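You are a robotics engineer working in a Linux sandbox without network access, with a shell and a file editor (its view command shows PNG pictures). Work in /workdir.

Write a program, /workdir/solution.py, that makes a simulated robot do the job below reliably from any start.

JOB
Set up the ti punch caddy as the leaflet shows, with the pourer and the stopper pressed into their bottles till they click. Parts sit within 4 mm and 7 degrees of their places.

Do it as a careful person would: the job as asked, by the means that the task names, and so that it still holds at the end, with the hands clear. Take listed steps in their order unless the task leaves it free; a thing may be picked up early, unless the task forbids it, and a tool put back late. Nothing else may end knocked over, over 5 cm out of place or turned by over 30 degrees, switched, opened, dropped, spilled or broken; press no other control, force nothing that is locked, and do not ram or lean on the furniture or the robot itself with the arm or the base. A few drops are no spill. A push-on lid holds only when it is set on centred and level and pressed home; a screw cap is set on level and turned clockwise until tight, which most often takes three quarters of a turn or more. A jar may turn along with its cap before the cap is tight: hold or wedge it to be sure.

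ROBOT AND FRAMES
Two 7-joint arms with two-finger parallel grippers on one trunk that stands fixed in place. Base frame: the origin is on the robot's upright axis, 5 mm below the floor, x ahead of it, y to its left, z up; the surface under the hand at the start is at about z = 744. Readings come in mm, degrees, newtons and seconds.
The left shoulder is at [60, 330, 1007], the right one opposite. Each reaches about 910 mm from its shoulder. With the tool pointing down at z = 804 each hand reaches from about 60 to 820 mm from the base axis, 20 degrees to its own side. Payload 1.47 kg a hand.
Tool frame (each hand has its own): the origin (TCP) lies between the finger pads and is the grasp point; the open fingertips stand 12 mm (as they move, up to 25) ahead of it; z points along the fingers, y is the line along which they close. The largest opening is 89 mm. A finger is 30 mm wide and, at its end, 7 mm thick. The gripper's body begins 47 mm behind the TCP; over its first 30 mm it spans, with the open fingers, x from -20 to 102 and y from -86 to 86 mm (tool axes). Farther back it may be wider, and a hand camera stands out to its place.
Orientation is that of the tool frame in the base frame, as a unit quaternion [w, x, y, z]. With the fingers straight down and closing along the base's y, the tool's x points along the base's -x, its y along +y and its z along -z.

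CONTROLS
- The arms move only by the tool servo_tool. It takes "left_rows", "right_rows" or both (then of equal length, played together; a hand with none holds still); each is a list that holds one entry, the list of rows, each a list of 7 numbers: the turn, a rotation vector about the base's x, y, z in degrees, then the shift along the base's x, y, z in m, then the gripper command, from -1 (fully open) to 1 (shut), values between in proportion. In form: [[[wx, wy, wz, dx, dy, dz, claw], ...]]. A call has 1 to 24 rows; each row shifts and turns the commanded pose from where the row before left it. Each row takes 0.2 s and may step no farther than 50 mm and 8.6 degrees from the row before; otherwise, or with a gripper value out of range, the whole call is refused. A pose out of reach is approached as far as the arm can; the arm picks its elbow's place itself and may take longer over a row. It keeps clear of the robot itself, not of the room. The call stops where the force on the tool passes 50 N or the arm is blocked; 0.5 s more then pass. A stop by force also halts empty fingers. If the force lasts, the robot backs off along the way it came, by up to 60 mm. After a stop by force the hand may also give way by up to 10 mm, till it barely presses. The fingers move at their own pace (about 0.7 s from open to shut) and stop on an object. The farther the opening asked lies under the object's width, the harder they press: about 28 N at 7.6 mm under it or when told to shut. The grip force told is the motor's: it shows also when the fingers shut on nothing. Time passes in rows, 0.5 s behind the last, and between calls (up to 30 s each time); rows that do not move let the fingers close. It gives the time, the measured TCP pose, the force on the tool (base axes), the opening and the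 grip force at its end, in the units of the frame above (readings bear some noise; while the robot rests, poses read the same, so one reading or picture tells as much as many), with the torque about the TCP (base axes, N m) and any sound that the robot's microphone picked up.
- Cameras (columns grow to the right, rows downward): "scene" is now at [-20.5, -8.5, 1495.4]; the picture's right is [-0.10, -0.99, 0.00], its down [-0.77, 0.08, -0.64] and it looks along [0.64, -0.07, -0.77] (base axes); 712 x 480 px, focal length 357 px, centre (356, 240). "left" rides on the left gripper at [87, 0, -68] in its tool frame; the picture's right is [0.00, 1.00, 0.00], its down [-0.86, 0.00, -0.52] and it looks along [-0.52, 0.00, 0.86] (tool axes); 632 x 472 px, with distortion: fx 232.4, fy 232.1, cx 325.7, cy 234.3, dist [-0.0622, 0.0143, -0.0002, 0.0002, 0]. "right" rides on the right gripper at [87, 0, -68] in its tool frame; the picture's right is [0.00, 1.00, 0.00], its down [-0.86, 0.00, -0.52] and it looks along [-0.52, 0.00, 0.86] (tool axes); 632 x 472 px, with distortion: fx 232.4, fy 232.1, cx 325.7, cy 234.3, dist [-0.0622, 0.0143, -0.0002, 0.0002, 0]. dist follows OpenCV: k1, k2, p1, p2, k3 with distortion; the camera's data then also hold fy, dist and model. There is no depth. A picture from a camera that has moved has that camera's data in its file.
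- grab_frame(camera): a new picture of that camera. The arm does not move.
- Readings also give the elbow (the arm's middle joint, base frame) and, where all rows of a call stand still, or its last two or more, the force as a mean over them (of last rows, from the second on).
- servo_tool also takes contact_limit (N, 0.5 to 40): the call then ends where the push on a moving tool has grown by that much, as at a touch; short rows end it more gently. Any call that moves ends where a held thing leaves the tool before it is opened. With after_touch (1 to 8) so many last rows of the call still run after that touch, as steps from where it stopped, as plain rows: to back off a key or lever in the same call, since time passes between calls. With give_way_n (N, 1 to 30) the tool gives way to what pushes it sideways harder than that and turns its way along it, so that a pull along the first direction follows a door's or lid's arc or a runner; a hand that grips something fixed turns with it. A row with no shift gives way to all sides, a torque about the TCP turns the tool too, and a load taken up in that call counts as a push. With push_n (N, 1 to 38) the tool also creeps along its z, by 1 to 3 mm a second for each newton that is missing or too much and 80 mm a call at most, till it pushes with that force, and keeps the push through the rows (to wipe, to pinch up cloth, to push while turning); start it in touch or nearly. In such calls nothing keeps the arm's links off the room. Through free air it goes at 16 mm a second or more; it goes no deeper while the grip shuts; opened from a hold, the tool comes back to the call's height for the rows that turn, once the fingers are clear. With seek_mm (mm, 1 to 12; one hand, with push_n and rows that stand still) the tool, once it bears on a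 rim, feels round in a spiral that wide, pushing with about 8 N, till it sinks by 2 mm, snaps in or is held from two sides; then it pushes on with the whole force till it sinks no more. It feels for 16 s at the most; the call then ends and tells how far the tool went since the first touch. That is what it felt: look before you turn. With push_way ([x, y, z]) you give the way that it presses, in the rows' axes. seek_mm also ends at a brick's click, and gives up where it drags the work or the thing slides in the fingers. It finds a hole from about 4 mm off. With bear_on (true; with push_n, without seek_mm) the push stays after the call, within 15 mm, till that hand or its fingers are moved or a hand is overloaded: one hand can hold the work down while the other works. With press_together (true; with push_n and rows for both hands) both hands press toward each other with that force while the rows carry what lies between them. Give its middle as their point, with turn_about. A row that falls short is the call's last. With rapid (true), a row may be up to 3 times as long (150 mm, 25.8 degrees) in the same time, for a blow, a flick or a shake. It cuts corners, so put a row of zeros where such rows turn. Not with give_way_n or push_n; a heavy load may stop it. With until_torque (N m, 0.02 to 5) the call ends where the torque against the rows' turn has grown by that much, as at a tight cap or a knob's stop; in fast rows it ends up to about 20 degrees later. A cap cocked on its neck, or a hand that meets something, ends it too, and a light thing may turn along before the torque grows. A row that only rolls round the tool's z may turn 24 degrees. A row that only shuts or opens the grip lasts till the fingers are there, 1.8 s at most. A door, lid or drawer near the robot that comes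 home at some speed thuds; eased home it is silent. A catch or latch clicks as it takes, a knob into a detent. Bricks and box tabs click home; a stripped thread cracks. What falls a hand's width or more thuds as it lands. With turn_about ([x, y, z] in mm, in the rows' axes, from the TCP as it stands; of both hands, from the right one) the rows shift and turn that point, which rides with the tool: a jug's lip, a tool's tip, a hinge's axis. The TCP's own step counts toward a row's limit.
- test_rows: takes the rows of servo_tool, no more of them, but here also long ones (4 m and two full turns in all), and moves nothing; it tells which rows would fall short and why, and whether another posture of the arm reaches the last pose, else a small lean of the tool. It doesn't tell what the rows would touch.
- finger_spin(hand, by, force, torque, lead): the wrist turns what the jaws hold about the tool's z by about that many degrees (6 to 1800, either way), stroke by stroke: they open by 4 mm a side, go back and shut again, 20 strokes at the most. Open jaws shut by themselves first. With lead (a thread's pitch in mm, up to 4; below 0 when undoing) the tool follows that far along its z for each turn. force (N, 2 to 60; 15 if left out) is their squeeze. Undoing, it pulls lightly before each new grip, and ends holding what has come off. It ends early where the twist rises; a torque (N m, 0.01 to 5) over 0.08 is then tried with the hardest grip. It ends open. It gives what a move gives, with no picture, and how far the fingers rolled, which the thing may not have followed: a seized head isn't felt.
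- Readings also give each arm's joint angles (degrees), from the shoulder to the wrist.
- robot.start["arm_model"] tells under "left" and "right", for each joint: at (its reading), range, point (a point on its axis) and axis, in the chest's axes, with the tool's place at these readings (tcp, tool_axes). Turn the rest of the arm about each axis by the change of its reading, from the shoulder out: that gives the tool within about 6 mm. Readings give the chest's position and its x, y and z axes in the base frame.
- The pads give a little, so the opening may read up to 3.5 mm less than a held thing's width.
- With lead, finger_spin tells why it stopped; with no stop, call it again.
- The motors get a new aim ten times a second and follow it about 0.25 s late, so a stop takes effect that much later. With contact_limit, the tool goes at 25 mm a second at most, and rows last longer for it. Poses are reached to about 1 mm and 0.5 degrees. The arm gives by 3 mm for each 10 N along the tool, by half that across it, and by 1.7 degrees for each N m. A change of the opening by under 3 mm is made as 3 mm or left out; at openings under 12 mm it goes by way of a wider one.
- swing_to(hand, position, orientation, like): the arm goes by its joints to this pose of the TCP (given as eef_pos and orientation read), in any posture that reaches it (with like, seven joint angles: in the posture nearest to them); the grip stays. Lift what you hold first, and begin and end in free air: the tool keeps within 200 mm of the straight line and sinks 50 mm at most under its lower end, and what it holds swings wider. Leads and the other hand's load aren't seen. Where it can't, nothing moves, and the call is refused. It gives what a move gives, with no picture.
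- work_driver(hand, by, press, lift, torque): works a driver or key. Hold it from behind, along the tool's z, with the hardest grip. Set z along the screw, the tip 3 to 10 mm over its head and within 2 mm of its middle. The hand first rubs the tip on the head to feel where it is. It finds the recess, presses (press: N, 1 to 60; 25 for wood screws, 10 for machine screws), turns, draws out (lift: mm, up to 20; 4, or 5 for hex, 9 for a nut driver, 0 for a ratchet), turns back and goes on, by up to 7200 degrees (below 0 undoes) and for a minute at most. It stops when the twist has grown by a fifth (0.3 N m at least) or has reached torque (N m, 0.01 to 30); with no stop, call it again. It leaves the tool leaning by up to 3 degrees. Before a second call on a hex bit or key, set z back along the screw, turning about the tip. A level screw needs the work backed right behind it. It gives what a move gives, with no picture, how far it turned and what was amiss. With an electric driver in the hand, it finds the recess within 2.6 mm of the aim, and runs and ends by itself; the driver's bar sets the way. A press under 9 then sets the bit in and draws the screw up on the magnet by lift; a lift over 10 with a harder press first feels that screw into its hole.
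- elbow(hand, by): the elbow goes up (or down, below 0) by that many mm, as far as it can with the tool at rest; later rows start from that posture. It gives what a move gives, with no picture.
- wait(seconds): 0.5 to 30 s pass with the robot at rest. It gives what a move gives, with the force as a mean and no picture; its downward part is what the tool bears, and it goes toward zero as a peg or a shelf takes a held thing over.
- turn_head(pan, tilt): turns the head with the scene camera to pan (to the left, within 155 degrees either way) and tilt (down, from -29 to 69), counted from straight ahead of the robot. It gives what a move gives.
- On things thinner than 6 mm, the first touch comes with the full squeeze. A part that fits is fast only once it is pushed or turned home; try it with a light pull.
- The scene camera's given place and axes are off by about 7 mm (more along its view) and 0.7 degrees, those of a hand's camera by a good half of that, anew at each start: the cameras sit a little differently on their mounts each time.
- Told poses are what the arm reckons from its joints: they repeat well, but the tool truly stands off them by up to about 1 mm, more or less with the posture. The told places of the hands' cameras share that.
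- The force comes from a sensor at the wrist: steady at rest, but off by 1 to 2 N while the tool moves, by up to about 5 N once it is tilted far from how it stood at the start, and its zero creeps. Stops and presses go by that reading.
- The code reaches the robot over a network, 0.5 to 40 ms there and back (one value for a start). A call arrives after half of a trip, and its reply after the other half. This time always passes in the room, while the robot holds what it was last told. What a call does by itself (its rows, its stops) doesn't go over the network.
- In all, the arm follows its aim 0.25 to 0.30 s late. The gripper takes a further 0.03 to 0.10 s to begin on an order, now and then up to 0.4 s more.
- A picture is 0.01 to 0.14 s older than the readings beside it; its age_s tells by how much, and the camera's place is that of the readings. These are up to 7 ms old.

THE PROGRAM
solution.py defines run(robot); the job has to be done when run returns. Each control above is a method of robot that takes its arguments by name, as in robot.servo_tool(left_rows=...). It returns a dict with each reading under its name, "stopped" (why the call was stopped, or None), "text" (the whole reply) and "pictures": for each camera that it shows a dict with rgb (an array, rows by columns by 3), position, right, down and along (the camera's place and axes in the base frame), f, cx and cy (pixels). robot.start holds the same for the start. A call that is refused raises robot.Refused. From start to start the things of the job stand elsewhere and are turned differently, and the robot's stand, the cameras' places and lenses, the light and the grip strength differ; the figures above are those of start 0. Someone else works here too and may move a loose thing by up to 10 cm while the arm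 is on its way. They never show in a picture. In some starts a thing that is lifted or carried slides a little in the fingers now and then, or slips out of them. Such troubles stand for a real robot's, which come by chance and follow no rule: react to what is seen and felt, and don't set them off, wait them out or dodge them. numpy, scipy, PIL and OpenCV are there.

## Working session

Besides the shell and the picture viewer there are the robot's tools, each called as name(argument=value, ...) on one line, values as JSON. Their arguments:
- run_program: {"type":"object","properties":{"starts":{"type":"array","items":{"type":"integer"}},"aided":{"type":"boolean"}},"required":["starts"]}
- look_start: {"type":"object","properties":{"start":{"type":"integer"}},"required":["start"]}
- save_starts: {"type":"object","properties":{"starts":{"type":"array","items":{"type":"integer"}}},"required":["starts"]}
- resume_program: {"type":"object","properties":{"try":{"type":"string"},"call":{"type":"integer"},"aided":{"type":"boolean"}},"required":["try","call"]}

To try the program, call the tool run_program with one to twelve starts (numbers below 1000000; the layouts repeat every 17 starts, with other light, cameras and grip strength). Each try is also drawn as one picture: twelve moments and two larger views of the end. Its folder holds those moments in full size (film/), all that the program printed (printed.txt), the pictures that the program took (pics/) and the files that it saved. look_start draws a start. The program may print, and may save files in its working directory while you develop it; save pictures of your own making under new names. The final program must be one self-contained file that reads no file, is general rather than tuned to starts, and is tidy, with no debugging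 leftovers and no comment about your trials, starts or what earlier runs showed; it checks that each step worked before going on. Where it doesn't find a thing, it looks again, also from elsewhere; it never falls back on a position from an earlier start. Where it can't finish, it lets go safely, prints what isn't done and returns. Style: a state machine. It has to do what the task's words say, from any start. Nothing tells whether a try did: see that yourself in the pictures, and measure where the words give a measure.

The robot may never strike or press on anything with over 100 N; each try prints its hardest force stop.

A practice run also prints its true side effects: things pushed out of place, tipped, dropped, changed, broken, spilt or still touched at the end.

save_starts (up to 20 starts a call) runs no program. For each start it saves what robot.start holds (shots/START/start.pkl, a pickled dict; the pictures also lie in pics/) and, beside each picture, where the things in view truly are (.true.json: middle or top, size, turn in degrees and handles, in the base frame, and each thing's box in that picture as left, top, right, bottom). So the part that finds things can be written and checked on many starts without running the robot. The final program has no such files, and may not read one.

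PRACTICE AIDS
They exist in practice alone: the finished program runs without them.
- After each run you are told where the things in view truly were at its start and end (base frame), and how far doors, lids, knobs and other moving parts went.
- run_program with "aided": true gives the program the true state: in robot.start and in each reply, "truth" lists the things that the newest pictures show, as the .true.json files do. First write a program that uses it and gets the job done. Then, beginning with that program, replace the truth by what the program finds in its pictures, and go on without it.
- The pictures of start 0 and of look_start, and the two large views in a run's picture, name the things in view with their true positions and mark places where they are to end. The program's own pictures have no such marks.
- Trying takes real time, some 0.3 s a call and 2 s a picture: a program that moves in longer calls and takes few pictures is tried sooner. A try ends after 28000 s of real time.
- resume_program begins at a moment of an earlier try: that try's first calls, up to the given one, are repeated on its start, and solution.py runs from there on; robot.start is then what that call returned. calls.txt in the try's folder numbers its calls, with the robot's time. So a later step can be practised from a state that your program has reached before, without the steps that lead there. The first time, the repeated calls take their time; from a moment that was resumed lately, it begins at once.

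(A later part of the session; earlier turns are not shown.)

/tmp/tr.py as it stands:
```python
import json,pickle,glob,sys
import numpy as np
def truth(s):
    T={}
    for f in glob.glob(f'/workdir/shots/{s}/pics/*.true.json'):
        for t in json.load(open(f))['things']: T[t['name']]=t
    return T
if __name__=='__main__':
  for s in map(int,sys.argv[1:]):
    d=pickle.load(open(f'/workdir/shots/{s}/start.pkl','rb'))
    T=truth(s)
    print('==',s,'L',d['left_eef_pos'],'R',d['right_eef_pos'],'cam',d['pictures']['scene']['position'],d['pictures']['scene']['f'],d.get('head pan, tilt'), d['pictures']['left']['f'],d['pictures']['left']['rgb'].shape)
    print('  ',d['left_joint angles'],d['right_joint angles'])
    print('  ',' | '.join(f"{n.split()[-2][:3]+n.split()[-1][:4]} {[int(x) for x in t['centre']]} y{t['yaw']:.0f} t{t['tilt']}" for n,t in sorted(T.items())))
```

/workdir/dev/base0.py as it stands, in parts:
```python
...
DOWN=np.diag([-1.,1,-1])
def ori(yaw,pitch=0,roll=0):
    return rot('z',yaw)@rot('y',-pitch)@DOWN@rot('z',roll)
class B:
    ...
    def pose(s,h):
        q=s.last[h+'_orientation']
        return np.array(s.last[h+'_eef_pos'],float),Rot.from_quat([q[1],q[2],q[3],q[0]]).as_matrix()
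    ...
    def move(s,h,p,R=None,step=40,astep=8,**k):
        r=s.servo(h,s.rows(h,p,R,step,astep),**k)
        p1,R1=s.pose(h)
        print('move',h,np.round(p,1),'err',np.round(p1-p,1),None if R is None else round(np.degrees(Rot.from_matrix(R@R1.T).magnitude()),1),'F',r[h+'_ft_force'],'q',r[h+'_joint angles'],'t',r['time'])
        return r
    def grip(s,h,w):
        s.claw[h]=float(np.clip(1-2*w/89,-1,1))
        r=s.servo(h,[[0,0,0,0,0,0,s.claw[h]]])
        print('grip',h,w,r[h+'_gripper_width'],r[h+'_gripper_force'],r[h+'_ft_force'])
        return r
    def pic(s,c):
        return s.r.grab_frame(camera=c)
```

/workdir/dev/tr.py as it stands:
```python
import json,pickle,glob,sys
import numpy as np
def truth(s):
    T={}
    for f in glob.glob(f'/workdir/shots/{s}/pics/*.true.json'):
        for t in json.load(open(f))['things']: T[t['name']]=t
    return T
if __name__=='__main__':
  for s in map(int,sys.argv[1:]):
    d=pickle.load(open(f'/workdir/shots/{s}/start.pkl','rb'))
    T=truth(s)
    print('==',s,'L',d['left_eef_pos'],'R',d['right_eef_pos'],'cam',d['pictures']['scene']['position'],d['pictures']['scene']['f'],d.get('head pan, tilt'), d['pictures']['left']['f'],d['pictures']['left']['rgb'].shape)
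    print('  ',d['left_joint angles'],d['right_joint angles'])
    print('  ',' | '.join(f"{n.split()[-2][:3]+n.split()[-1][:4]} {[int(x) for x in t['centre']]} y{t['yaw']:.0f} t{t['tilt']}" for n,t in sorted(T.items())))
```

```bash
cd /workdir/runs/003_start6; ls . pics film; cut -c1-300 printed.txt; cat calls.txt | cut -c1-200
```

```text
.:
calls.txt
film
film.png
pics
printed.txt
solution.py

film:
00_0s.png
01_0s.png
02_7s.png
03_7s.png
04_7s.png
05_7s.png
06_9s.png
07_9s.png
08_9s.png
09_9s.png
10_9s.png
11_9s.png

pics:
000_left.json
000_left.png
000_right.json
000_right.png
000_scene.json
000_scene.png
004_right.json
004_right.png
006_right.json
006_right.png
008_right.json
008_right.png
009_scene.json
009_scene.png
move left [ 400  330 1100] err [ 0.8 -0.8  0.1] 0.1 F [-0.2, -0.1, -0.6] q [39.5, -31.0, -28.4, 119.6, -14.2, 88.4, -164.9] t 2.4
time: 2.4
left_eef_pos: [400.8, 329.2, 1100.1]
left_orientation: [0.0, 0.0, 1.0, 0.001]
left_ft_force: [-0.2, -0.1, -0.6]
left_wrist_torque: [0.03, -0.02, 0.0]
left_gripper_width: 88.8
left_gripper_force: 0.1
left_joint angles: [39.5, -31.0, -28.4, 119.6, -14.2, 88.4, -164.9]
left_elbow: [-10.1, 420.0, 1282.1]
right_eef_pos: [463.5, -204.2, 1000.8]
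right_orientation: [0.001, -0.001, 1.0, 0.0]
right_ft_force: [-0.4, 0.1, 0.2]
right_wrist_torque: [-0.02, -0.06, 0.01]
right_gripper_width: 88.8
right_gripper_force: 0.1
right_joint angles: [96.7, -32.4, -66.0, 120.6, -30.4, 76.0, -137.4]
right_elbow: [123.9, -462.9, 1265.9]
left joints allow a turn about the tool's z of: [70.0, -360.0]
chest position: [-0.3, -0.0, 1007.0]
chest axes: [[1.0, 0.0, 0.0], [0.0, 1.0, 0.0], [0.0, 0.0, 1.0]]
head pan, tilt: [-3.4, 49.1]
dict_keys(['stopped', 'text', 'time', 'left_eef_pos', 'left_orientation', 'left_ft_force', 'left_wrist_torque', 'left_gripper_width', 'left_gripper_force', 'left_joint angles', 'left_elbow', 'right_eef_pos', 'right_orientation', 'right_ft_force', 'right_wrist_torque', 'right_gripper_width', 'right_g
move right [ 800  -30 1010] err [-60.4 -31.   -2.7] 2.5 F [-0.7, 0.7, 0.0] q [18.9, 56.7, 15.9, 28.6, -18.8, 84.3, -153.6] t 6.7
taken
dict_keys(['stopped', 'text', 'taken', 'truth', 'pictures'])
[{'name': 'punch caddy', 'centre': [637.0, 8.0, 762.0], 'size': [336.0, 90.0, 38.0], 'yaw': -90.0, 'tilt': 0, 'foot_top_z': [743.0, 781.0]}, {'name': 'small rum bottle', 'centre': [770.0, 56.0, 828.0], 'size': [52.0, 52.0, 170.0], 'yaw': -57.0, 'tilt': 0, 'foot_top_z': [743.0, 913.0]}, {'name': 'sma
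move right [860 -30 980] err [-116.3  -30.8   26.8] 11.9 F [-0.6, 1.0, -0.4] q [20.4, 59.3, 12.5, 23.8, -16.4, 85.5, -154.7] t 7.5
move right [ 860  -30 1000] err [-0.3  0.1  0. ] 0.3 F [-1.2, 1.5, -0.3] q [22.7, 65.1, 4.0, 29.9, -27.7, 45.6, -144.6] t 9.3
{'stopped': None, 'text': 'right hand would fall short: row 1, 2 (row 1: the arm is stretched; short by 298.0 mm and 0.0 degrees; no clear posture reaches the last pose from here)', 'right hand would fall short': 'row 1, 2 (row 1: the arm is stretched; short by 298.0 mm and 0.0 degrees; no clear pos
1 2.4 s servo_tool
2 6.7 s servo_tool
3 6.7 s grab_frame
4 7.5 s servo_tool
5 7.5 s grab_frame
6 9.3 s servo_tool
7 9.3 s grab_frame
8 9.4 s grab_frame
9 9.4 s test_rows
```

View /workdir/runs/003_start6/film.png

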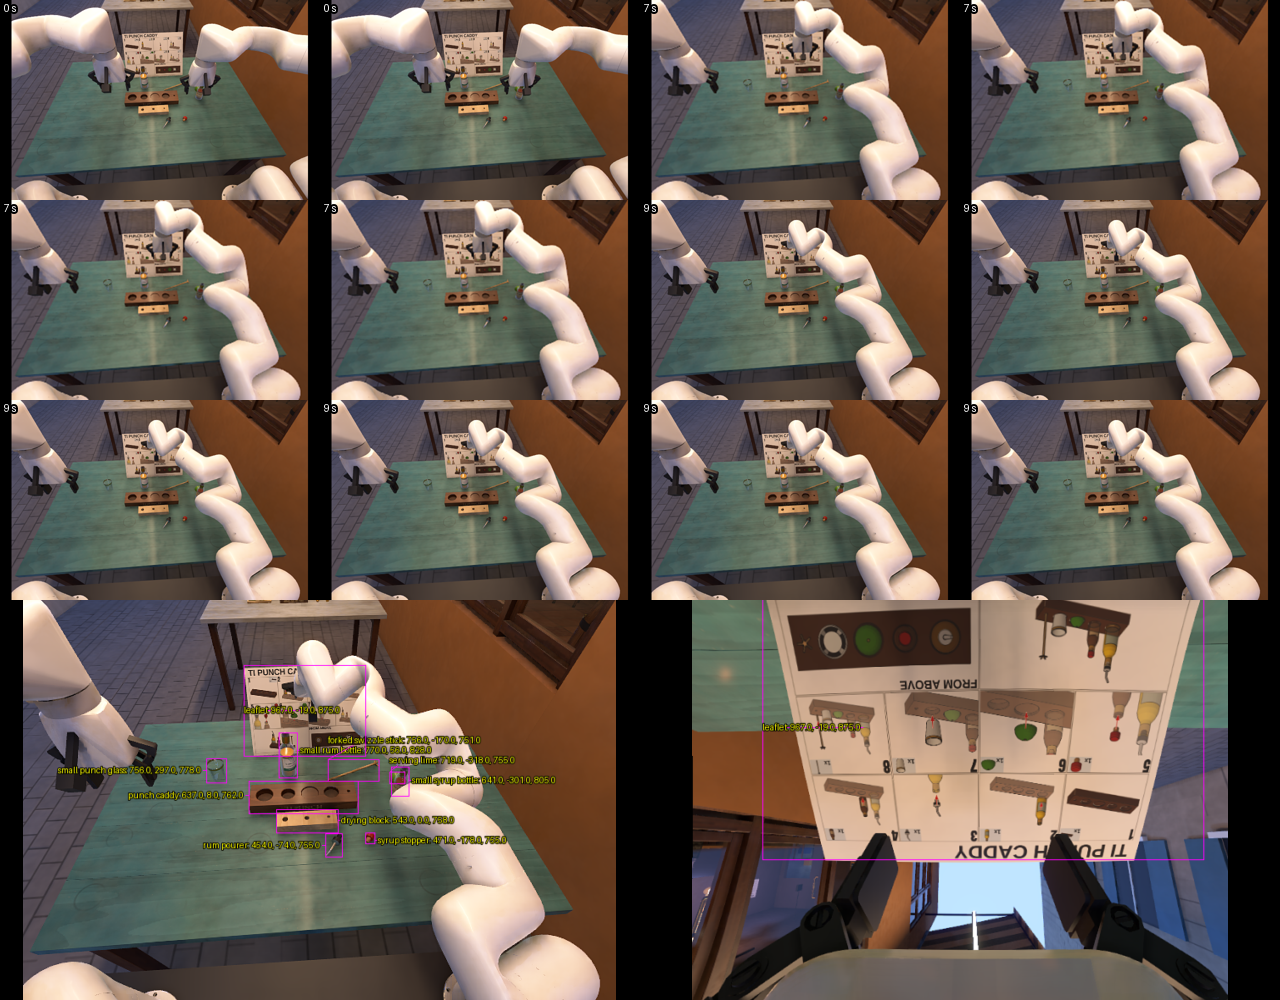

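```bash
cd /workdir/runs/003_start6; python3 -c "
from PIL import Image
im=Image.open('pics/008_right.png').crop((80,0,600,310)).rotate(180).resize((1560,930),Image.LANCZOS);im.save('/tmp/a.png')"
```

```text
(no output)
```

View /tmp/a.png

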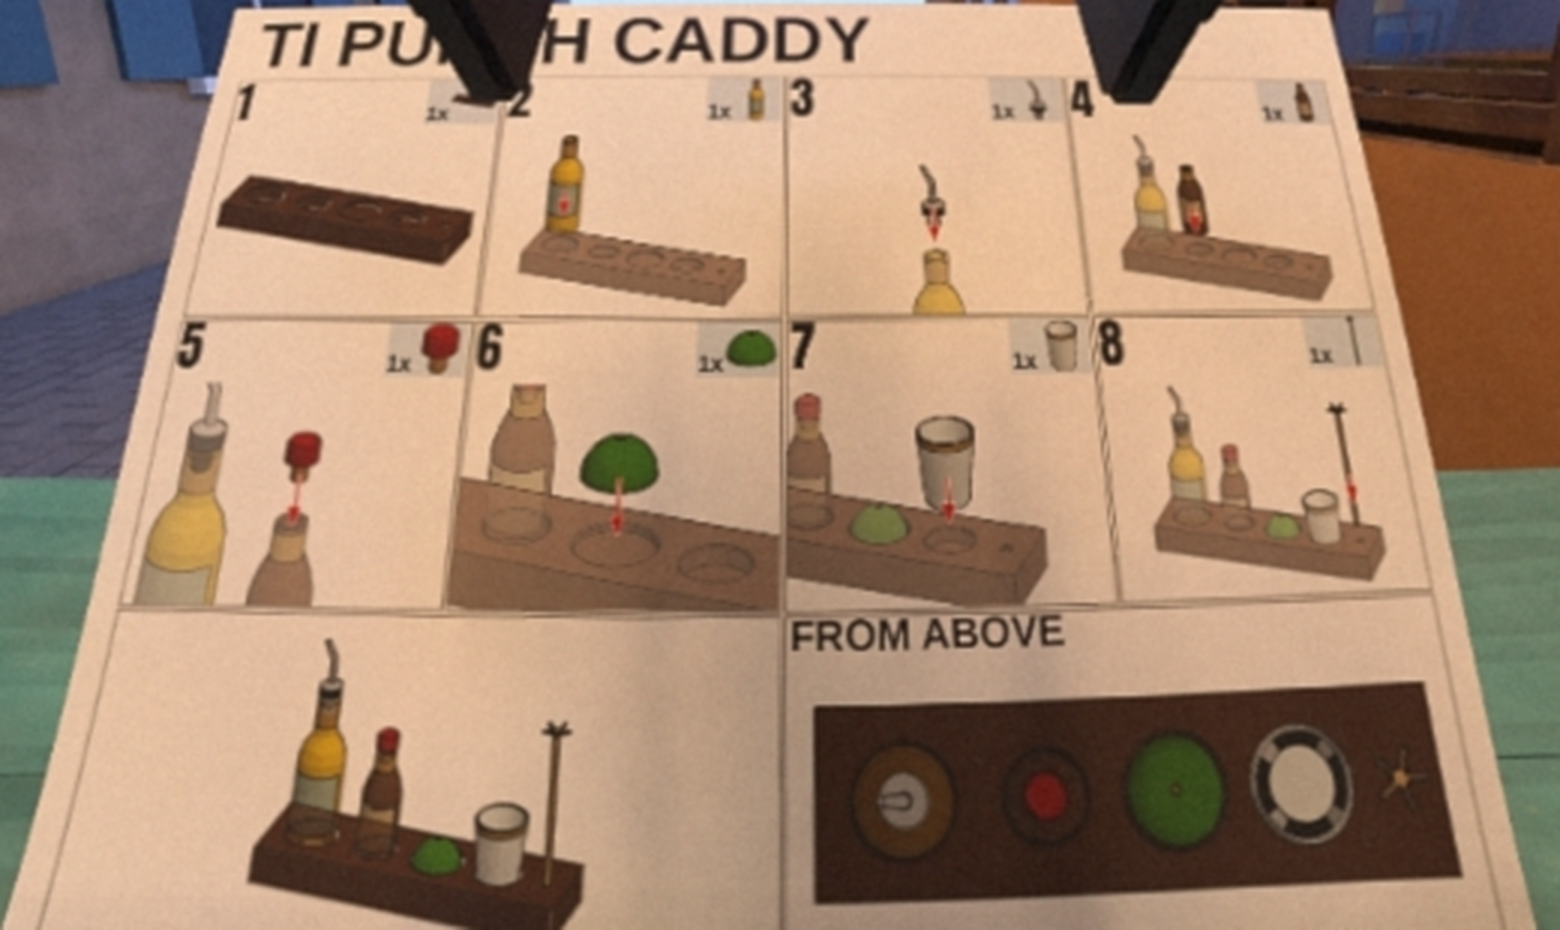

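save_starts(starts=[17,18,33,50,23,40])

```text
shots/17: start.pkl, pics/000_scene.true.json, pics/000_right.true.json, pics/000_left.true.json
shots/18: start.pkl, pics/000_scene.true.json, pics/000_right.true.json, pics/000_left.true.json
shots/33: start.pkl, pics/000_scene.true.json, pics/000_right.true.json, pics/000_left.true.json
shots/50: start.pkl, pics/000_scene.true.json, pics/000_right.true.json, pics/000_left.true.json
shots/23: start.pkl, pics/000_scene.true.json, pics/000_right.true.json, pics/000_left.true.json
shots/40: start.pkl, pics/000_scene.true.json, pics/000_right.true.json, pics/000_left.true.json
```

```bash
cd /workdir; sed -i 's/n.split()\[-2\]\[:3\]+n.split()\[-1\]\[:4\]/n[-9:]/' dev/tr.py; python3 dev/tr.py 17 18 33 50 23 | cut -c1-600
cat dev/base0.py > solution.py; cat >> solution.py <<'E'
CAM=np.array([87,0,-68.]); AL=np.array([-.517,0,.856])
def look(b,h,tgt,dist,yaw,pitch,name,log):
    R=ori(yaw,pitch,180)
    p=np.array(tgt,float)-R@(CAM+AL*dist)
    p0,R0=b.pose(h)
    if np.linalg.norm((p-p0)[:2])>60:
        b.move(h,[p0[0],p0[1],max(p0[2],960)],R0)
        b.move(h,[p[0],p[1],max(p[2],960)],R)
    b.move(h,p,R); r=b.pic(h)
    log.append((name,h,b.pose(h),b.last[h+'_gripper_width'],r['pictures'][h]))
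def run(robot):
    b=B(robot); log=[]
    b.move('left',[400,330,1100],ori(0,0,-90)); b.move('left',[400,330,1100],ori(0,0,-179))
    print(b.last['text'].split('\n')[-4])
    b.move('right',[400,-250,1050],DOWN); print(b.last['text'].split('\n')[-4])
    b.move('right',[400,-250,1050],ori(0,0,-90)); b.move('right',[400,-250,1050],ori(0,0,-179))
    P=[454,-74,755]; S=[471,-178,755]
    look(b,'right',[600,-100,745],400,20,31,'over',log)
    look(b,'right',P,135,57,31,'pourer',log)
    look(b,'right',P,135,-33,0,'pourer',log)
    look(b,'right',P,150,57,-15,'pourer',log)
    look(b,'right',S,135,0,31,'stopper',log)
    look(b,'right',S,135,-37,0,'stopper',log)
    look(b,'right',[637,8,781],200,0,31,'caddy',log)
    look(b,'right',[637,8,781],200,30,5,'caddy',log)
    look(b,'right',[637,-60,781],180,100,0,'caddy',log)
    look(b,'right',[637,-60,781],200,170,0,'caddy',log)
    look(b,'right',[641,-301,840],160,170,-15,'syrup',log)
    look(b,'right',[641,-301,868],130,90,0,'syrup',log)
    look(b,'right',[641,-301,868],130,0,31,'syrup',log)
    look(b,'right',[756,-170,750],170,15,31,'stick',log)
    b.move('right',[500,-300,1050],ori(0,0,180))
    for w in (60,40,25,8,0):
        b.grip('right',w); r=b.pic('right'); log.append(('fingers','right',b.pose('right'),b.last['right_gripper_width'],r['pictures']['right']))
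    look(b,'left',[600,150,745],400,-20,31,'over',log)
    look(b,'left',[756,297,800],150,0,31,'glass',log)
    look(b,'left',[756,297,790],170,90,0,'glass',log)
    look(b,'left',[770,56,913],130,-20,35,'rum',log)
    pickle.dump(log,open('log.pkl','wb'))
E
```

```text
== 17 L [399.9, 232.8, 1074.6] R [458.0, -70.3, 1000.8] cam [ -19.5    9.7 1497. ] 345.0 [6.7, 49.2] 232.4 (472, 632, 3)
   [30.3, -24.9, -11.3, 122.8, -4.8, 81.7, -159.3] [28.5, -0.1, 4.6, 111.6, 0.0, 68.6, -146.8]
   ing block [692, -20, 759] y-119 t0 | zle stick [622, -297, 753] y77 t87 | nch caddy [623, 356, 763] y-82 t0 | um pourer [621, -90, 757] y176 t90 | ving lime [448, -186, 757] y174 t0 | nch glass [415, 186, 780] y-135 t0 | um bottle [714, 135, 829] y84 t0 | up bottle [732, -250, 807] y85 t0 | p stopper [776, -182, 756] y-145 t90
== 18 L [374.8, 519.9, 1093.1] R [462.4, 14.9, 1056.6] cam [ -25.5   40.5 1502.3] 266.3 [27.9, 45.6] 232.4 (472, 632, 3)
   [-47.7, -21.9, 13.2, 117.2, 4.9, 84.2, 144.0] [31.0, 10.3, 10.8, 89.7, -1.9, 80.1, -138.1]
   ing block [524, 293, 748] y-82 t0 | zle stick [715, 141, 742] y-12 t87 | nch caddy [746, 390, 752] y100 t0 | um pourer [492, 577, 746] y-132 t90 | ving lime [551, 130, 746] y6 t0 | nch glass [403, 329, 769] y4 t0 | um bottle [412, 433, 818] y120 t0 | up bottle [911, 149, 796] y-131 t0 | p stopper [631, 365, 745] y-122 t90
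== 33 L [470.8, 252.3, 998.4] R [386.8, -561.6, 1081.3] cam [ -11.6    5.8 1509.5] 290.5 [3.7, 41.0] 232.4 (472, 632, 3)
   [71.0, -19.7, -53.8, 122.9, -16.8, 69.9, -155.1] [-47.1, -15.4, 10.0, 113.9, 2.7, 81.3, 142.2]
   zle stick [703, -137, 750] y155 t87 | leaflet [448, 65, 874] y96 t0 | nch caddy [649, 314, 760] y-68 t0 | um pourer [743, 15, 753] y-55 t90 | ving lime [844, 245, 753] y6 t0 | nch glass [774, -246, 776] y171 t0 | um bottle [638, -34, 826] y-132 t0 | up bottle [701, 90, 804] y15 t0 | p stopper [923, -148, 753] y-109 t90
== 50 L [578.9, 280.8, 1003.8] R [434.4, -159.7, 1016.9] cam [1404.4 -873.6 1584. ] 659.4 None 232.4 (472, 632, 3)
   [119.3, -46.2, -86.8, 97.0, -46.1, 87.4, -143.4] [66.4, -16.5, -37.4, 122.0, -10.5, 71.5, -146.6]
   ing block [833, 67, 756] y96 t0 | zle stick [703, -137, 749] y155 t87 | leaflet [445, 58, 873] y95 t0 | nch caddy [649, 314, 760] y-68 t0 | um pourer [743, 15, 753] y-55 t90 | ving lime [844, 245, 753] y6 t0 | nch glass [774, -246, 776] y171 t0 | um bottle [638, -34, 826] y-132 t0 | up bottle [701, 90, 803] y15 t0 | p stopper [923, -148, 753] y-109 t90
== 23 L [442.4, 137.6, 1039.0] R [410.1, -214.6, 1040.4] cam [-367.5 1678.7 1721.2] 659.4 None 232.4 (472, 632, 3)
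   [47.4, -10.6, -19.0, 115.8, -3.5, 74.2, -150.3] [64.9, -28.5, -37.6, 125.5, -17.3, 78.2, -145.6]
   ing block [543, 0, 758] y-89 t0 | zle stick [756, -170, 752] y-70 t87 | nch caddy [637, 8, 762] y-90 t0 | um pourer [454, -74, 756] y-123 t90 | ving lime [719, -318, 755] y-92 t0 | nch glass [756, 297, 778] y176 t0 | um bottle [770, 56, 828] y-57 t0 | up bottle [641, -301, 806] y-129 t0 | p stopper [471, -178, 755] y143 t90
```

run_program(starts=[6], aided=true)

```text
start 6: the program ran to its end; ended at 77 s after 80 calls; force stops 0; side effects: none; picture: runs/005_start6/film.png
truly, at the start (base frame, mm): punch caddy middle [637.0, 8.0, 762.0], turned -90.0 degrees; small rum bottle middle [770.0, 56.0, 828.0], turned -57.0 degrees; small syrup bottle middle [641.0, -301.0, 805.0], turned -129.0 degrees; serving lime middle [719.0, -318.0, 755.0], turned -92.0 degrees; small punch glass middle [756.0, 297.0, 778.0], turned 176.0 degrees; forked swizzle stick middle [756.0, -170.0, 751.0], turned -70.0 degrees; rum pourer middle [454.0, -74.0, 755.0], turned -123.0 degrees; syrup stopper middle [471.0, -178.0, 755.0], turned 143.0 degrees; drying block middle [543.0, 0.0, 758.0], turned -89.0 degrees
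truly, at the end (base frame, mm): punch caddy middle [637.0, 8.0, 762.0], turned -90.0 degrees; small rum bottle middle [770.0, 56.0, 828.0], turned -57.0 degrees; small syrup bottle middle [641.0, -301.0, 805.0], turned -129.0 degrees; serving lime middle [719.0, -318.0, 755.0], turned -92.0 degrees; small punch glass middle [756.0, 297.0, 778.0], turned 176.0 degrees; forked swizzle stick middle [756.0, -170.0, 751.0], turned -70.0 degrees; rum pourer middle [454.0, -74.0, 755.0], turned -123.0 degrees; syrup stopper middle [471.0, -178.0, 755.0], turned 143.0 degrees; leaflet middle [967.0, -19.0, 875.0], turned -89.0 degrees; drying block middle [543.0, 0.0, 758.0], turned -89.0 degrees
 0.6 -0.7 -0.2] 0.4 F [-0.5, 1.4, 0.0] q [128.9, -95.1, -59.2, 105.0, -101.3, 113.7, -123.3] t 41.9
move right [ 627.5 -298.6  907.7] err [0.2 0.9 0.7] 0.3 F [-0.2, 0.2, 0.0] q [125.2, -98.8, -65.1, 109.9, -104.5, 108.8, -122.4] t 42.8
move right [ 641.  -320.8  911.3] err [-0.2 -0.2  0.7] 0.3 F [-0.2, 0.4, -0.1] q [135.1, -96.5, -60.1, 88.7, -98.3, 119.6, -50.4] t 45.6
move right [ 601.7 -301.   894.9] err [-1.   0.2 -0.4] 0.5 F [-0.9, 1.3, -0.1] q [106.2, -95.5, -75.8, 130.8, -110.7, 86.6, 54.9] t 48.6
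move right [ 600.7 -300.8  960. ] err [-0.1 -0.3  0.7] 0.2 F [-0.6, 1.1, -0.4] q [109.4, -91.8, -66.8, 126.8, -103.0, 91.8, 53.5] t 49.6
move right [ 718.2 -180.1  960. ] err [0.5 0.2 0.2] 0.3 F [-0.7, 1.0, 0.3] q [137.3, -88.4, -71.9, 96.8, -105.7, 83.7, 38.0] t 51.2
move right [ 718.2 -180.1  816.9] err [ 0.1 -0.5  0.5] 0.3 F [-0.4, 0.8, -0.1] q [133.3, -97.8, -85.3, 101.3, -116.6, 71.9, 41.2] t 52.5
move right [ 500 -300 1050] err [-0.6  0.6 -1.2] 0.2 F [0.3, 1.0, 0.0] q [118.6, -76.1, -55.5, 105.0, -64.9, 118.0, 54.1] t 55.0
grip right 60 60.0 0.1 [-0.2, 0.3, -0.2]
grip right 40 40.0 0.0 [-0.2, 0.2, -0.3]
grip right 25 24.8 0.0 [-0.2, 0.3, -0.2]
grip right 8 7.9 0.1 [-0.2, 0.3, -0.2]
grip right 0 0.0 22.8 [0.0, 0.1, 0.0]
move left [ 400.1  330.  1099.6] err [0. 0. 0.] 0.0 F [0.1, 0.1, -0.3] q [6.1, -26.3, -4.7, 120.2, -1.8, 86.2, 1.0] t 61.1
move left [ 563.7  163.2 1041.9] err [-0.3 -0.  -0. ] 0.4 F [0.0, 0.0, -0.3] q [14.9, -10.3, 3.1, 127.8, 2.4, 31.8, -3.4] t 63.2
move left [ 563.7  163.2 1041.9] err [0.5 0.3 0.2] 0.3 F [0.2, -0.3, 0.1] q [15.1, -10.4, 2.8, 128.1, 3.2, 31.1, -4.4] t 64.0
move left [ 564.2  163.5 1042.1] err [0.1 0.2 0.5] 0.1 F [0.0, -0.1, 0.3] q [15.0, -10.4, 2.9, 128.0, 3.1, 31.2, -4.3] t 64.8
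move left [716.8 297.  960. ] err [ 0.  -0.1 -1.1] 0.3 F [-0.4, -0.1, 0.8] q [7.2, 18.4, -4.4, 107.5, -0.3, 23.1, 3.5] t 66.7
move left [716.8 297.  846.9] err [ 0.3 -0.4  1.3] 0.4 F [-0.2, -1.0, 1.1] q [7.4, 29.3, -4.5, 111.4, -0.1, 8.4, 3.9] t 67.8
move left [756.  297.9 867.5] err [-0.7 -0.6 -0.2] 0.4 F [0.4, 0.1, -0.5] q [13.7, 56.9, -24.0, 50.5, 20.6, 76.0, 85.2] t 71.0
move left [755.3 297.3 960. ] err [-1.9  0.2 -0.9] 0.2 F [0.4, -0.5, -0.6] q [6.7, 62.0, -18.7, 23.8, 16.6, 95.1, 89.5] t 72.3
move left [731.4  70.  960. ] err [0.9 0.2 1.8] 0.4 F [0.1, 0.4, 0.7] q [25.4, 28.6, -4.8, 94.3, 3.0, 21.8, -0.4] t 75.8
move left [731.4  70.  937.1] err [ 0.1 -0.3 -1. ] 0.3 F [0.4, -0.3, 0.2] q [25.1, 30.6, -4.4, 95.3, 3.2, 19.5, -0.6] t 76.8
```

```bash
cd /workdir/runs/005_start6; grep -E "^move|allow|STOP" printed.txt | head -32 | sed 's/F \[[^]]*\]//' | cut -c1-170; python3 -c "
import pickle,numpy as np
from PIL import Image
L=pickle.load(open('log.pkl','rb'))
print([(i,l[0]) for i,l in enumerate(L)])
def sheet(ids,fn):
    im=Image.new('RGB',(632*2,472*((len(ids)+1)//2)))
    for k,i in enumerate(ids): im.paste(Image.fromarray(L[i][4]['rgb']),((k%2)*632,(k//2)*472))
    im.save(fn)
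sheet([0,1,6,7,10,13],'/tmp/a.png'); sheet([12,18,20,21,22,19],'/tmp/b.png')
"
```

```text
move left [ 400  330 1100] err [-0.1  0.  -0.1] 0.4  q [24.7, -28.4, -18.4, 120.3, -8.3, 86.7, -81.1] t 3.0
move left [ 400  330 1100] err [ 0.2  0.1 -0.5] 0.4  q [6.1, -26.3, -4.7, 120.2, -1.8, 86.2, 1.1] t 6.0
left joints allow a turn about the tool's z of: [250.0, -250.0]
move right [ 400 -250 1050] err [-0.5  0.2  0. ] 0.3  q [81.5, -45.1, -47.6, 125.7, -31.7, 88.4, -135.4] t 7.2
right joints allow a turn about the tool's z of: [350.0, -80.0]
move right [ 400 -250 1050] err [-0.2  0.1 -0.4] 2.9  q [153.0, -105.8, -23.7, 116.2, -70.2, 155.7, -175.6] t 10.3
move right [ 400 -250 1050] err [-0.5 -0.4 -0.2] 91.9  q [152.9, -105.7, -23.8, 116.2, -70.1, 155.7, -175.5] t 11.1
move right [ 399.5 -250.4 1049.8] err [0. 0. 0.] 0.0  q [152.9, -105.7, -23.8, 116.2, -70.1, 155.7, -175.5] t 11.8
move right [ 563.7 -113.2 1041.9] err [-164.2 -137.2    7.9] 115.5  q [152.9, -105.7, -23.8, 116.2, -70.1, 155.7, -175.5] t 12.6
move right [ 563.7 -113.2 1041.9] err [-164.2 -137.2    7.9] 115.5  q [152.9, -105.7, -23.8, 116.2, -70.1, 155.7, -175.5] t 13.4
move right [ 399.5 -250.4 1049.8] err [0. 0. 0.] 0.0  q [152.9, -105.7, -23.8, 116.2, -70.1, 155.7, -175.5] t 14.2
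move right [ 432.6 -106.9  960. ] err [ -33.1 -143.5   89.8] 150.9  q [152.9, -105.7, -23.8, 116.2, -70.1, 155.7, -175.5] t 14.9
move right [ 432.6 -106.9  786.9] err [ -33.1 -143.5  262.9] 151.0  q [152.9, -105.7, -23.8, 116.2, -70.1, 155.7, -175.5] t 15.7
move right [ 399.5 -250.4 1049.8] err [0. 0. 0.] 0.2  q [152.9, -105.7, -23.8, 116.2, -70.1, 155.7, -175.5] t 16.5
move right [439.6 -64.6 960. ] err [ -39.9 -184.7   89.8] 59.9  q [153.0, -105.7, -23.9, 116.2, -70.2, 155.6, -175.5] t 17.2
move right [439.6 -64.6 802.6] err [ -39.9 -184.8  247.2] 59.9  q [153.0, -105.7, -23.9, 116.2, -70.2, 155.6, -175.5] t 18.0
move right [ 399.7 -249.4 1049.8] err [0. 0. 0.] 0.0  q [153.0, -105.7, -23.9, 116.2, -70.2, 155.6, -175.5] t 18.8
move right [457.5 -68.5 960. ] err [ -57.8 -180.9   89.8] 150.2  q [153.0, -105.7, -23.9, 116.2, -70.2, 155.6, -175.5] t 19.6
move right [457.5 -68.5 815.8] err [ -57.8 -180.9  234. ] 150.2  q [153.0, -105.7, -23.9, 116.2, -70.2, 155.6, -175.5] t 20.3
move right [ 399.7 -249.4 1049.8] err [0. 0. 0.] 0.0  q [153.0, -105.7, -23.9, 116.2, -70.2, 155.6, -175.5] t 21.1
move right [ 431.8 -178.   960. ] err [-32.1 -71.4  89.8] 96.7  q [153.0, -105.7, -23.9, 116.2, -70.2, 155.6, -175.5] t 21.9
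move right [ 431.8 -178.   786.9] err [-32.1 -71.4 262.9] 96.7  q [153.0, -105.7, -23.9, 116.2, -70.2, 155.6, -175.5] t 22.6
move right [ 399.7 -249.4 1049.8] err [0. 0. 0.] 0.0  q [153.0, -105.7, -23.9, 116.2, -70.2, 155.6, -175.5] t 23.5
move right [ 457.3 -167.6  960. ] err [-57.6 -81.8  89.8] 55.9  q [153.0, -105.7, -23.9, 116.2, -70.2, 155.6, -175.5] t 24.2
move right [ 457.3 -167.6  802.6] err [-57.6 -81.8 247.2] 55.9  q [153.0, -105.7, -23.9, 116.2, -70.2, 155.6, -175.5] t 25.0
move right [ 399.7 -249.4 1049.8] err [0. 0. 0.] 0.1  q [153.0, -105.7, -23.9, 116.2, -70.2, 155.6, -175.5] t 25.8
move right [597.9   8.  960. ] err [-198.2 -257.4   89.8] 96.7  q [153.0, -105.7, -23.9, 116.2, -70.2, 155.6, -175.5] t 26.5
move right [597.9   8.  877.9] err [-198.2 -257.4  171.9] 96.7  q [153.0, -105.7, -23.9, 116.2, -70.2, 155.6, -175.5] t 27.3
move right [ 399.7 -249.4 1049.8] err [0. 0. 0.] 0.0  q [153.0, -105.7, -23.9, 116.2, -70.2, 155.6, -175.5] t 28.1
move right [643.4  11.7 960. ] err [-243.7 -261.1   89.8] 123.0  q [153.0, -105.7, -23.9, 116.2, -70.2, 155.6, -175.5] t 28.9
move right [643.4  11.7 885.2] err [-243.7 -261.1  164.6] 123.0  q [153.0, -105.7, -23.9, 116.2, -70.2, 155.6, -175.5] t 29.6
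move right [ 399.7 -249.4 1049.8] err [0. 0. 0.] 0.0  q [153.0, -105.7, -23.9, 116.2, -70.2, 155.6, -175.5] t 30.4
[(0, 'over'), (1, 'pourer'), (2, 'pourer'), (3, 'pourer'), (4, 'stopper'), (5, 'stopper'), (6, 'caddy'), (7, 'caddy'), (8, 'caddy'), (9, 'caddy'), (10, 'syrup'), (11, 'syrup'), (12, 'syrup'), (13, 'stick'), (14, 'fingers'), (15, 'fingers'), (16, 'fingers'), (17, 'fingers'), (18, 'fingers'), (19, 'over'), (20, 'glass'), (21, 'glass'), (22, 'rum')]
```

View /tmp/a.png

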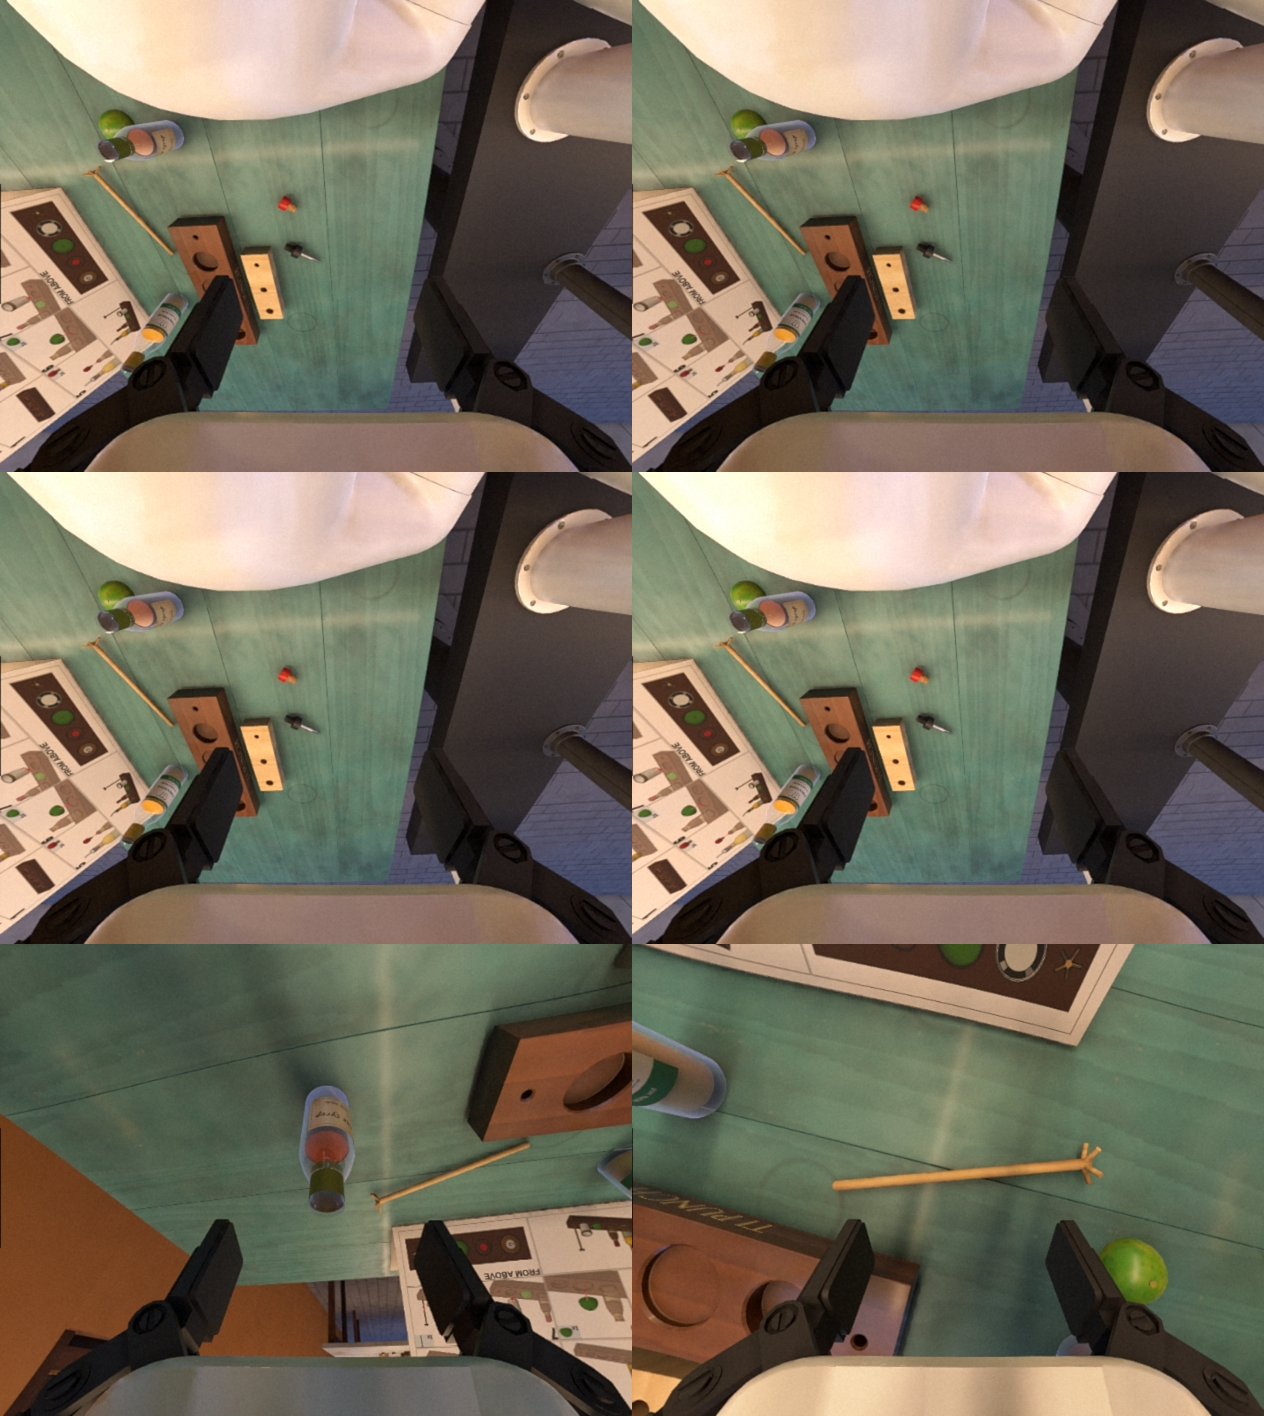

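View /tmp/b.png

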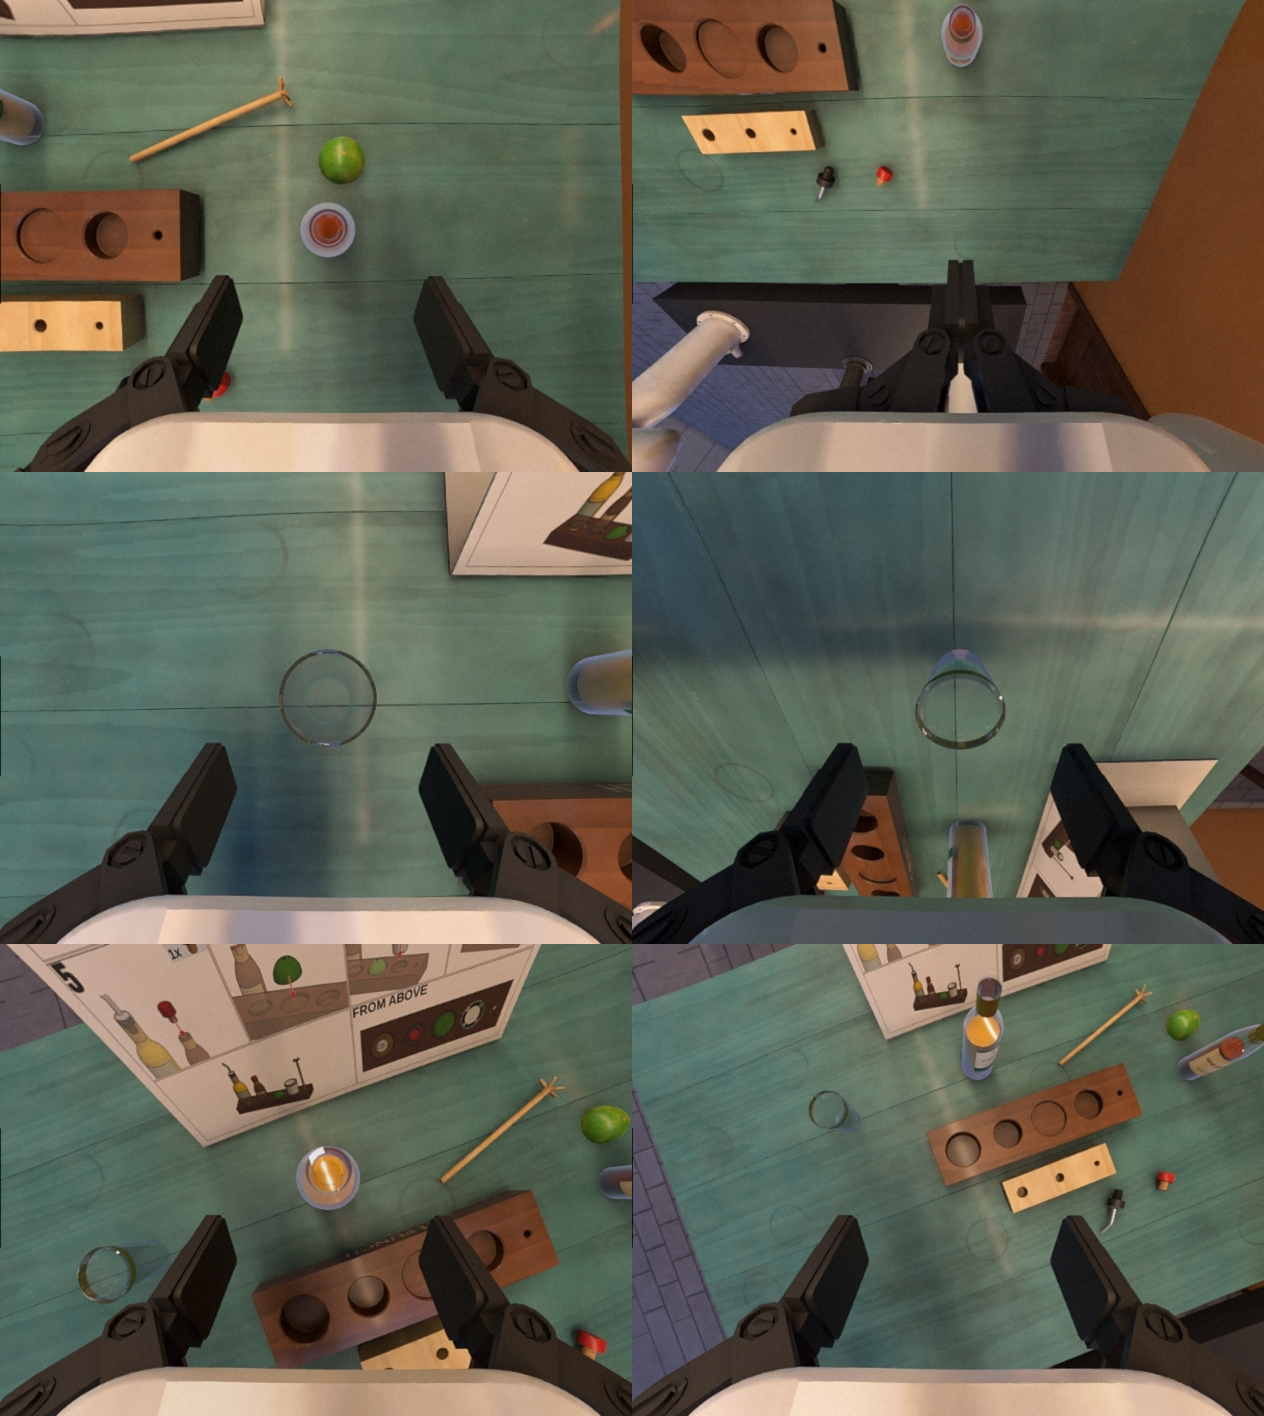

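```bash
cd /workdir; python3 - <<'E'
import pickle,numpy as np
from scipy.spatial.transform import Rotation as Rot
np.set_printoptions(precision=3,suppress=True)
for s in (0,):
  d=pickle.load(open(f'shots/{s}/start.pkl','rb'))
  for h in('left','right'):
    m=d['arm_model'][h]
    R=np.eye(3);t=np.zeros(3)
    for i in range(7):
        a=np.array(m['axis'][i]);a/=np.linalg.norm(a);p=np.array(m['point'][i])
        print(h,i,R@p+t,R@a)
        Ri=Rot.from_rotvec(a*np.radians(0-m['at'][i])).as_matrix()
        t=t+R@(p-Ri@p);R=R@Ri
    print(R@m['tcp']+t,R@np.array(m['tool_axes']).T)
E
sed -i "s/b.move('right',\[400,-250,1050\],ori(0,0,-90)); b.move('right',\[400,-250,1050\],ori(0,0,-179))/b.move('right',[400,-250,1050],ori(0,0,90)); b.move('right',[400,-250,1050],ori(0,0,179))/" solution.py
python3 - <<'E'
s=open('/workdir/solution.py').read()
i=s.index("    b.move('right',[500,-300,1050]")
s=s[:i]+'''    look(b,'right',[790,-255,755],135,15,31,'fork',log)
    look(b,'right',[719,-318,755],140,0,31,'lime',log)
    b.move('right',[600,-300,1000],None)
    b.move('right',[420,-330,1100],ori(0,0,180))
    look(b,'left',[637,120,781],140,-20,31,'caddy',log)
    look(b,'left',[637,60,781],140,-90,0,'caddy',log)
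    look(b,'left',[543,0,773],140,-20,31,'block',log)
    look(b,'left',[770,56,840],170,-160,-25,'rum',log)
    pickle.dump(log,open('log.pkl','wb'))
'''
s=s.replace("    look(b,'left',[770,56,840],170,-160,-25,'rum',log)\n","""    b.move('left',[560,130,950],ori(-10,0,180)); b.move('left',[560,130,950],ori(70,0,180)); b.move('left',[560,130,950],ori(145,-20,180))
    b.move('left',[680,120,860],ori(145,-25,180)); log.append(('rum','left',b.pose('left'),89,b.pic('left')['pictures']['left']))
    b.move('left',[715,95,920],ori(145,-25,180)); log.append(('rum','left',b.pose('left'),89,b.pic('left')['pictures']['left']))
""")
open('/workdir/solution.py','w').write(s)
E
```

```text
left 0 [ 60. 330.   0.] [ 0.  0. -1.]
left 1 [ 60. 330.   0.] [0. 1. 0.]
left 2 [ 59.94  330.008 292.984] [ 0.  0. -1.]
left 3 [112.463 329.998 293.037] [0. 1. 0.]
left 4 [ 34.952 329.951 635.61 ] [ 0. -0. -1.]
left 5 [ 34.952 329.951 635.61 ] [0. 1. 0.]
left 6 [-40.978 329.925 732.653] [ 0.  0. -1.]
[-40.918 329.895 882.453] [[-1. -0. -0.]
 [ 0. -1. -0.]
 [-0. -0.  1.]]
right 0 [  60. -330.    0.] [0. 0. 1.]
right 1 [  60. -330.    0.] [-0.  1.  0.]
right 2 [  60.009 -329.994  293.046] [-0. -0.  1.]
right 3 [ 112.498 -329.981  292.958] [ 0.  1. -0.]
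right 4 [  34.865 -329.999  635.429] [-0.  0.  1.]
right 5 [  34.865 -329.999  635.429] [ 0.  1. -0.]
right 6 [ -41.115 -329.931  732.52 ] [-0.  0.  1.]
[ -41.08  -329.893  882.22 ] [[-1. -0. -0.]
 [ 0. -1.  0.]
 [-0.  0.  1.]]
```

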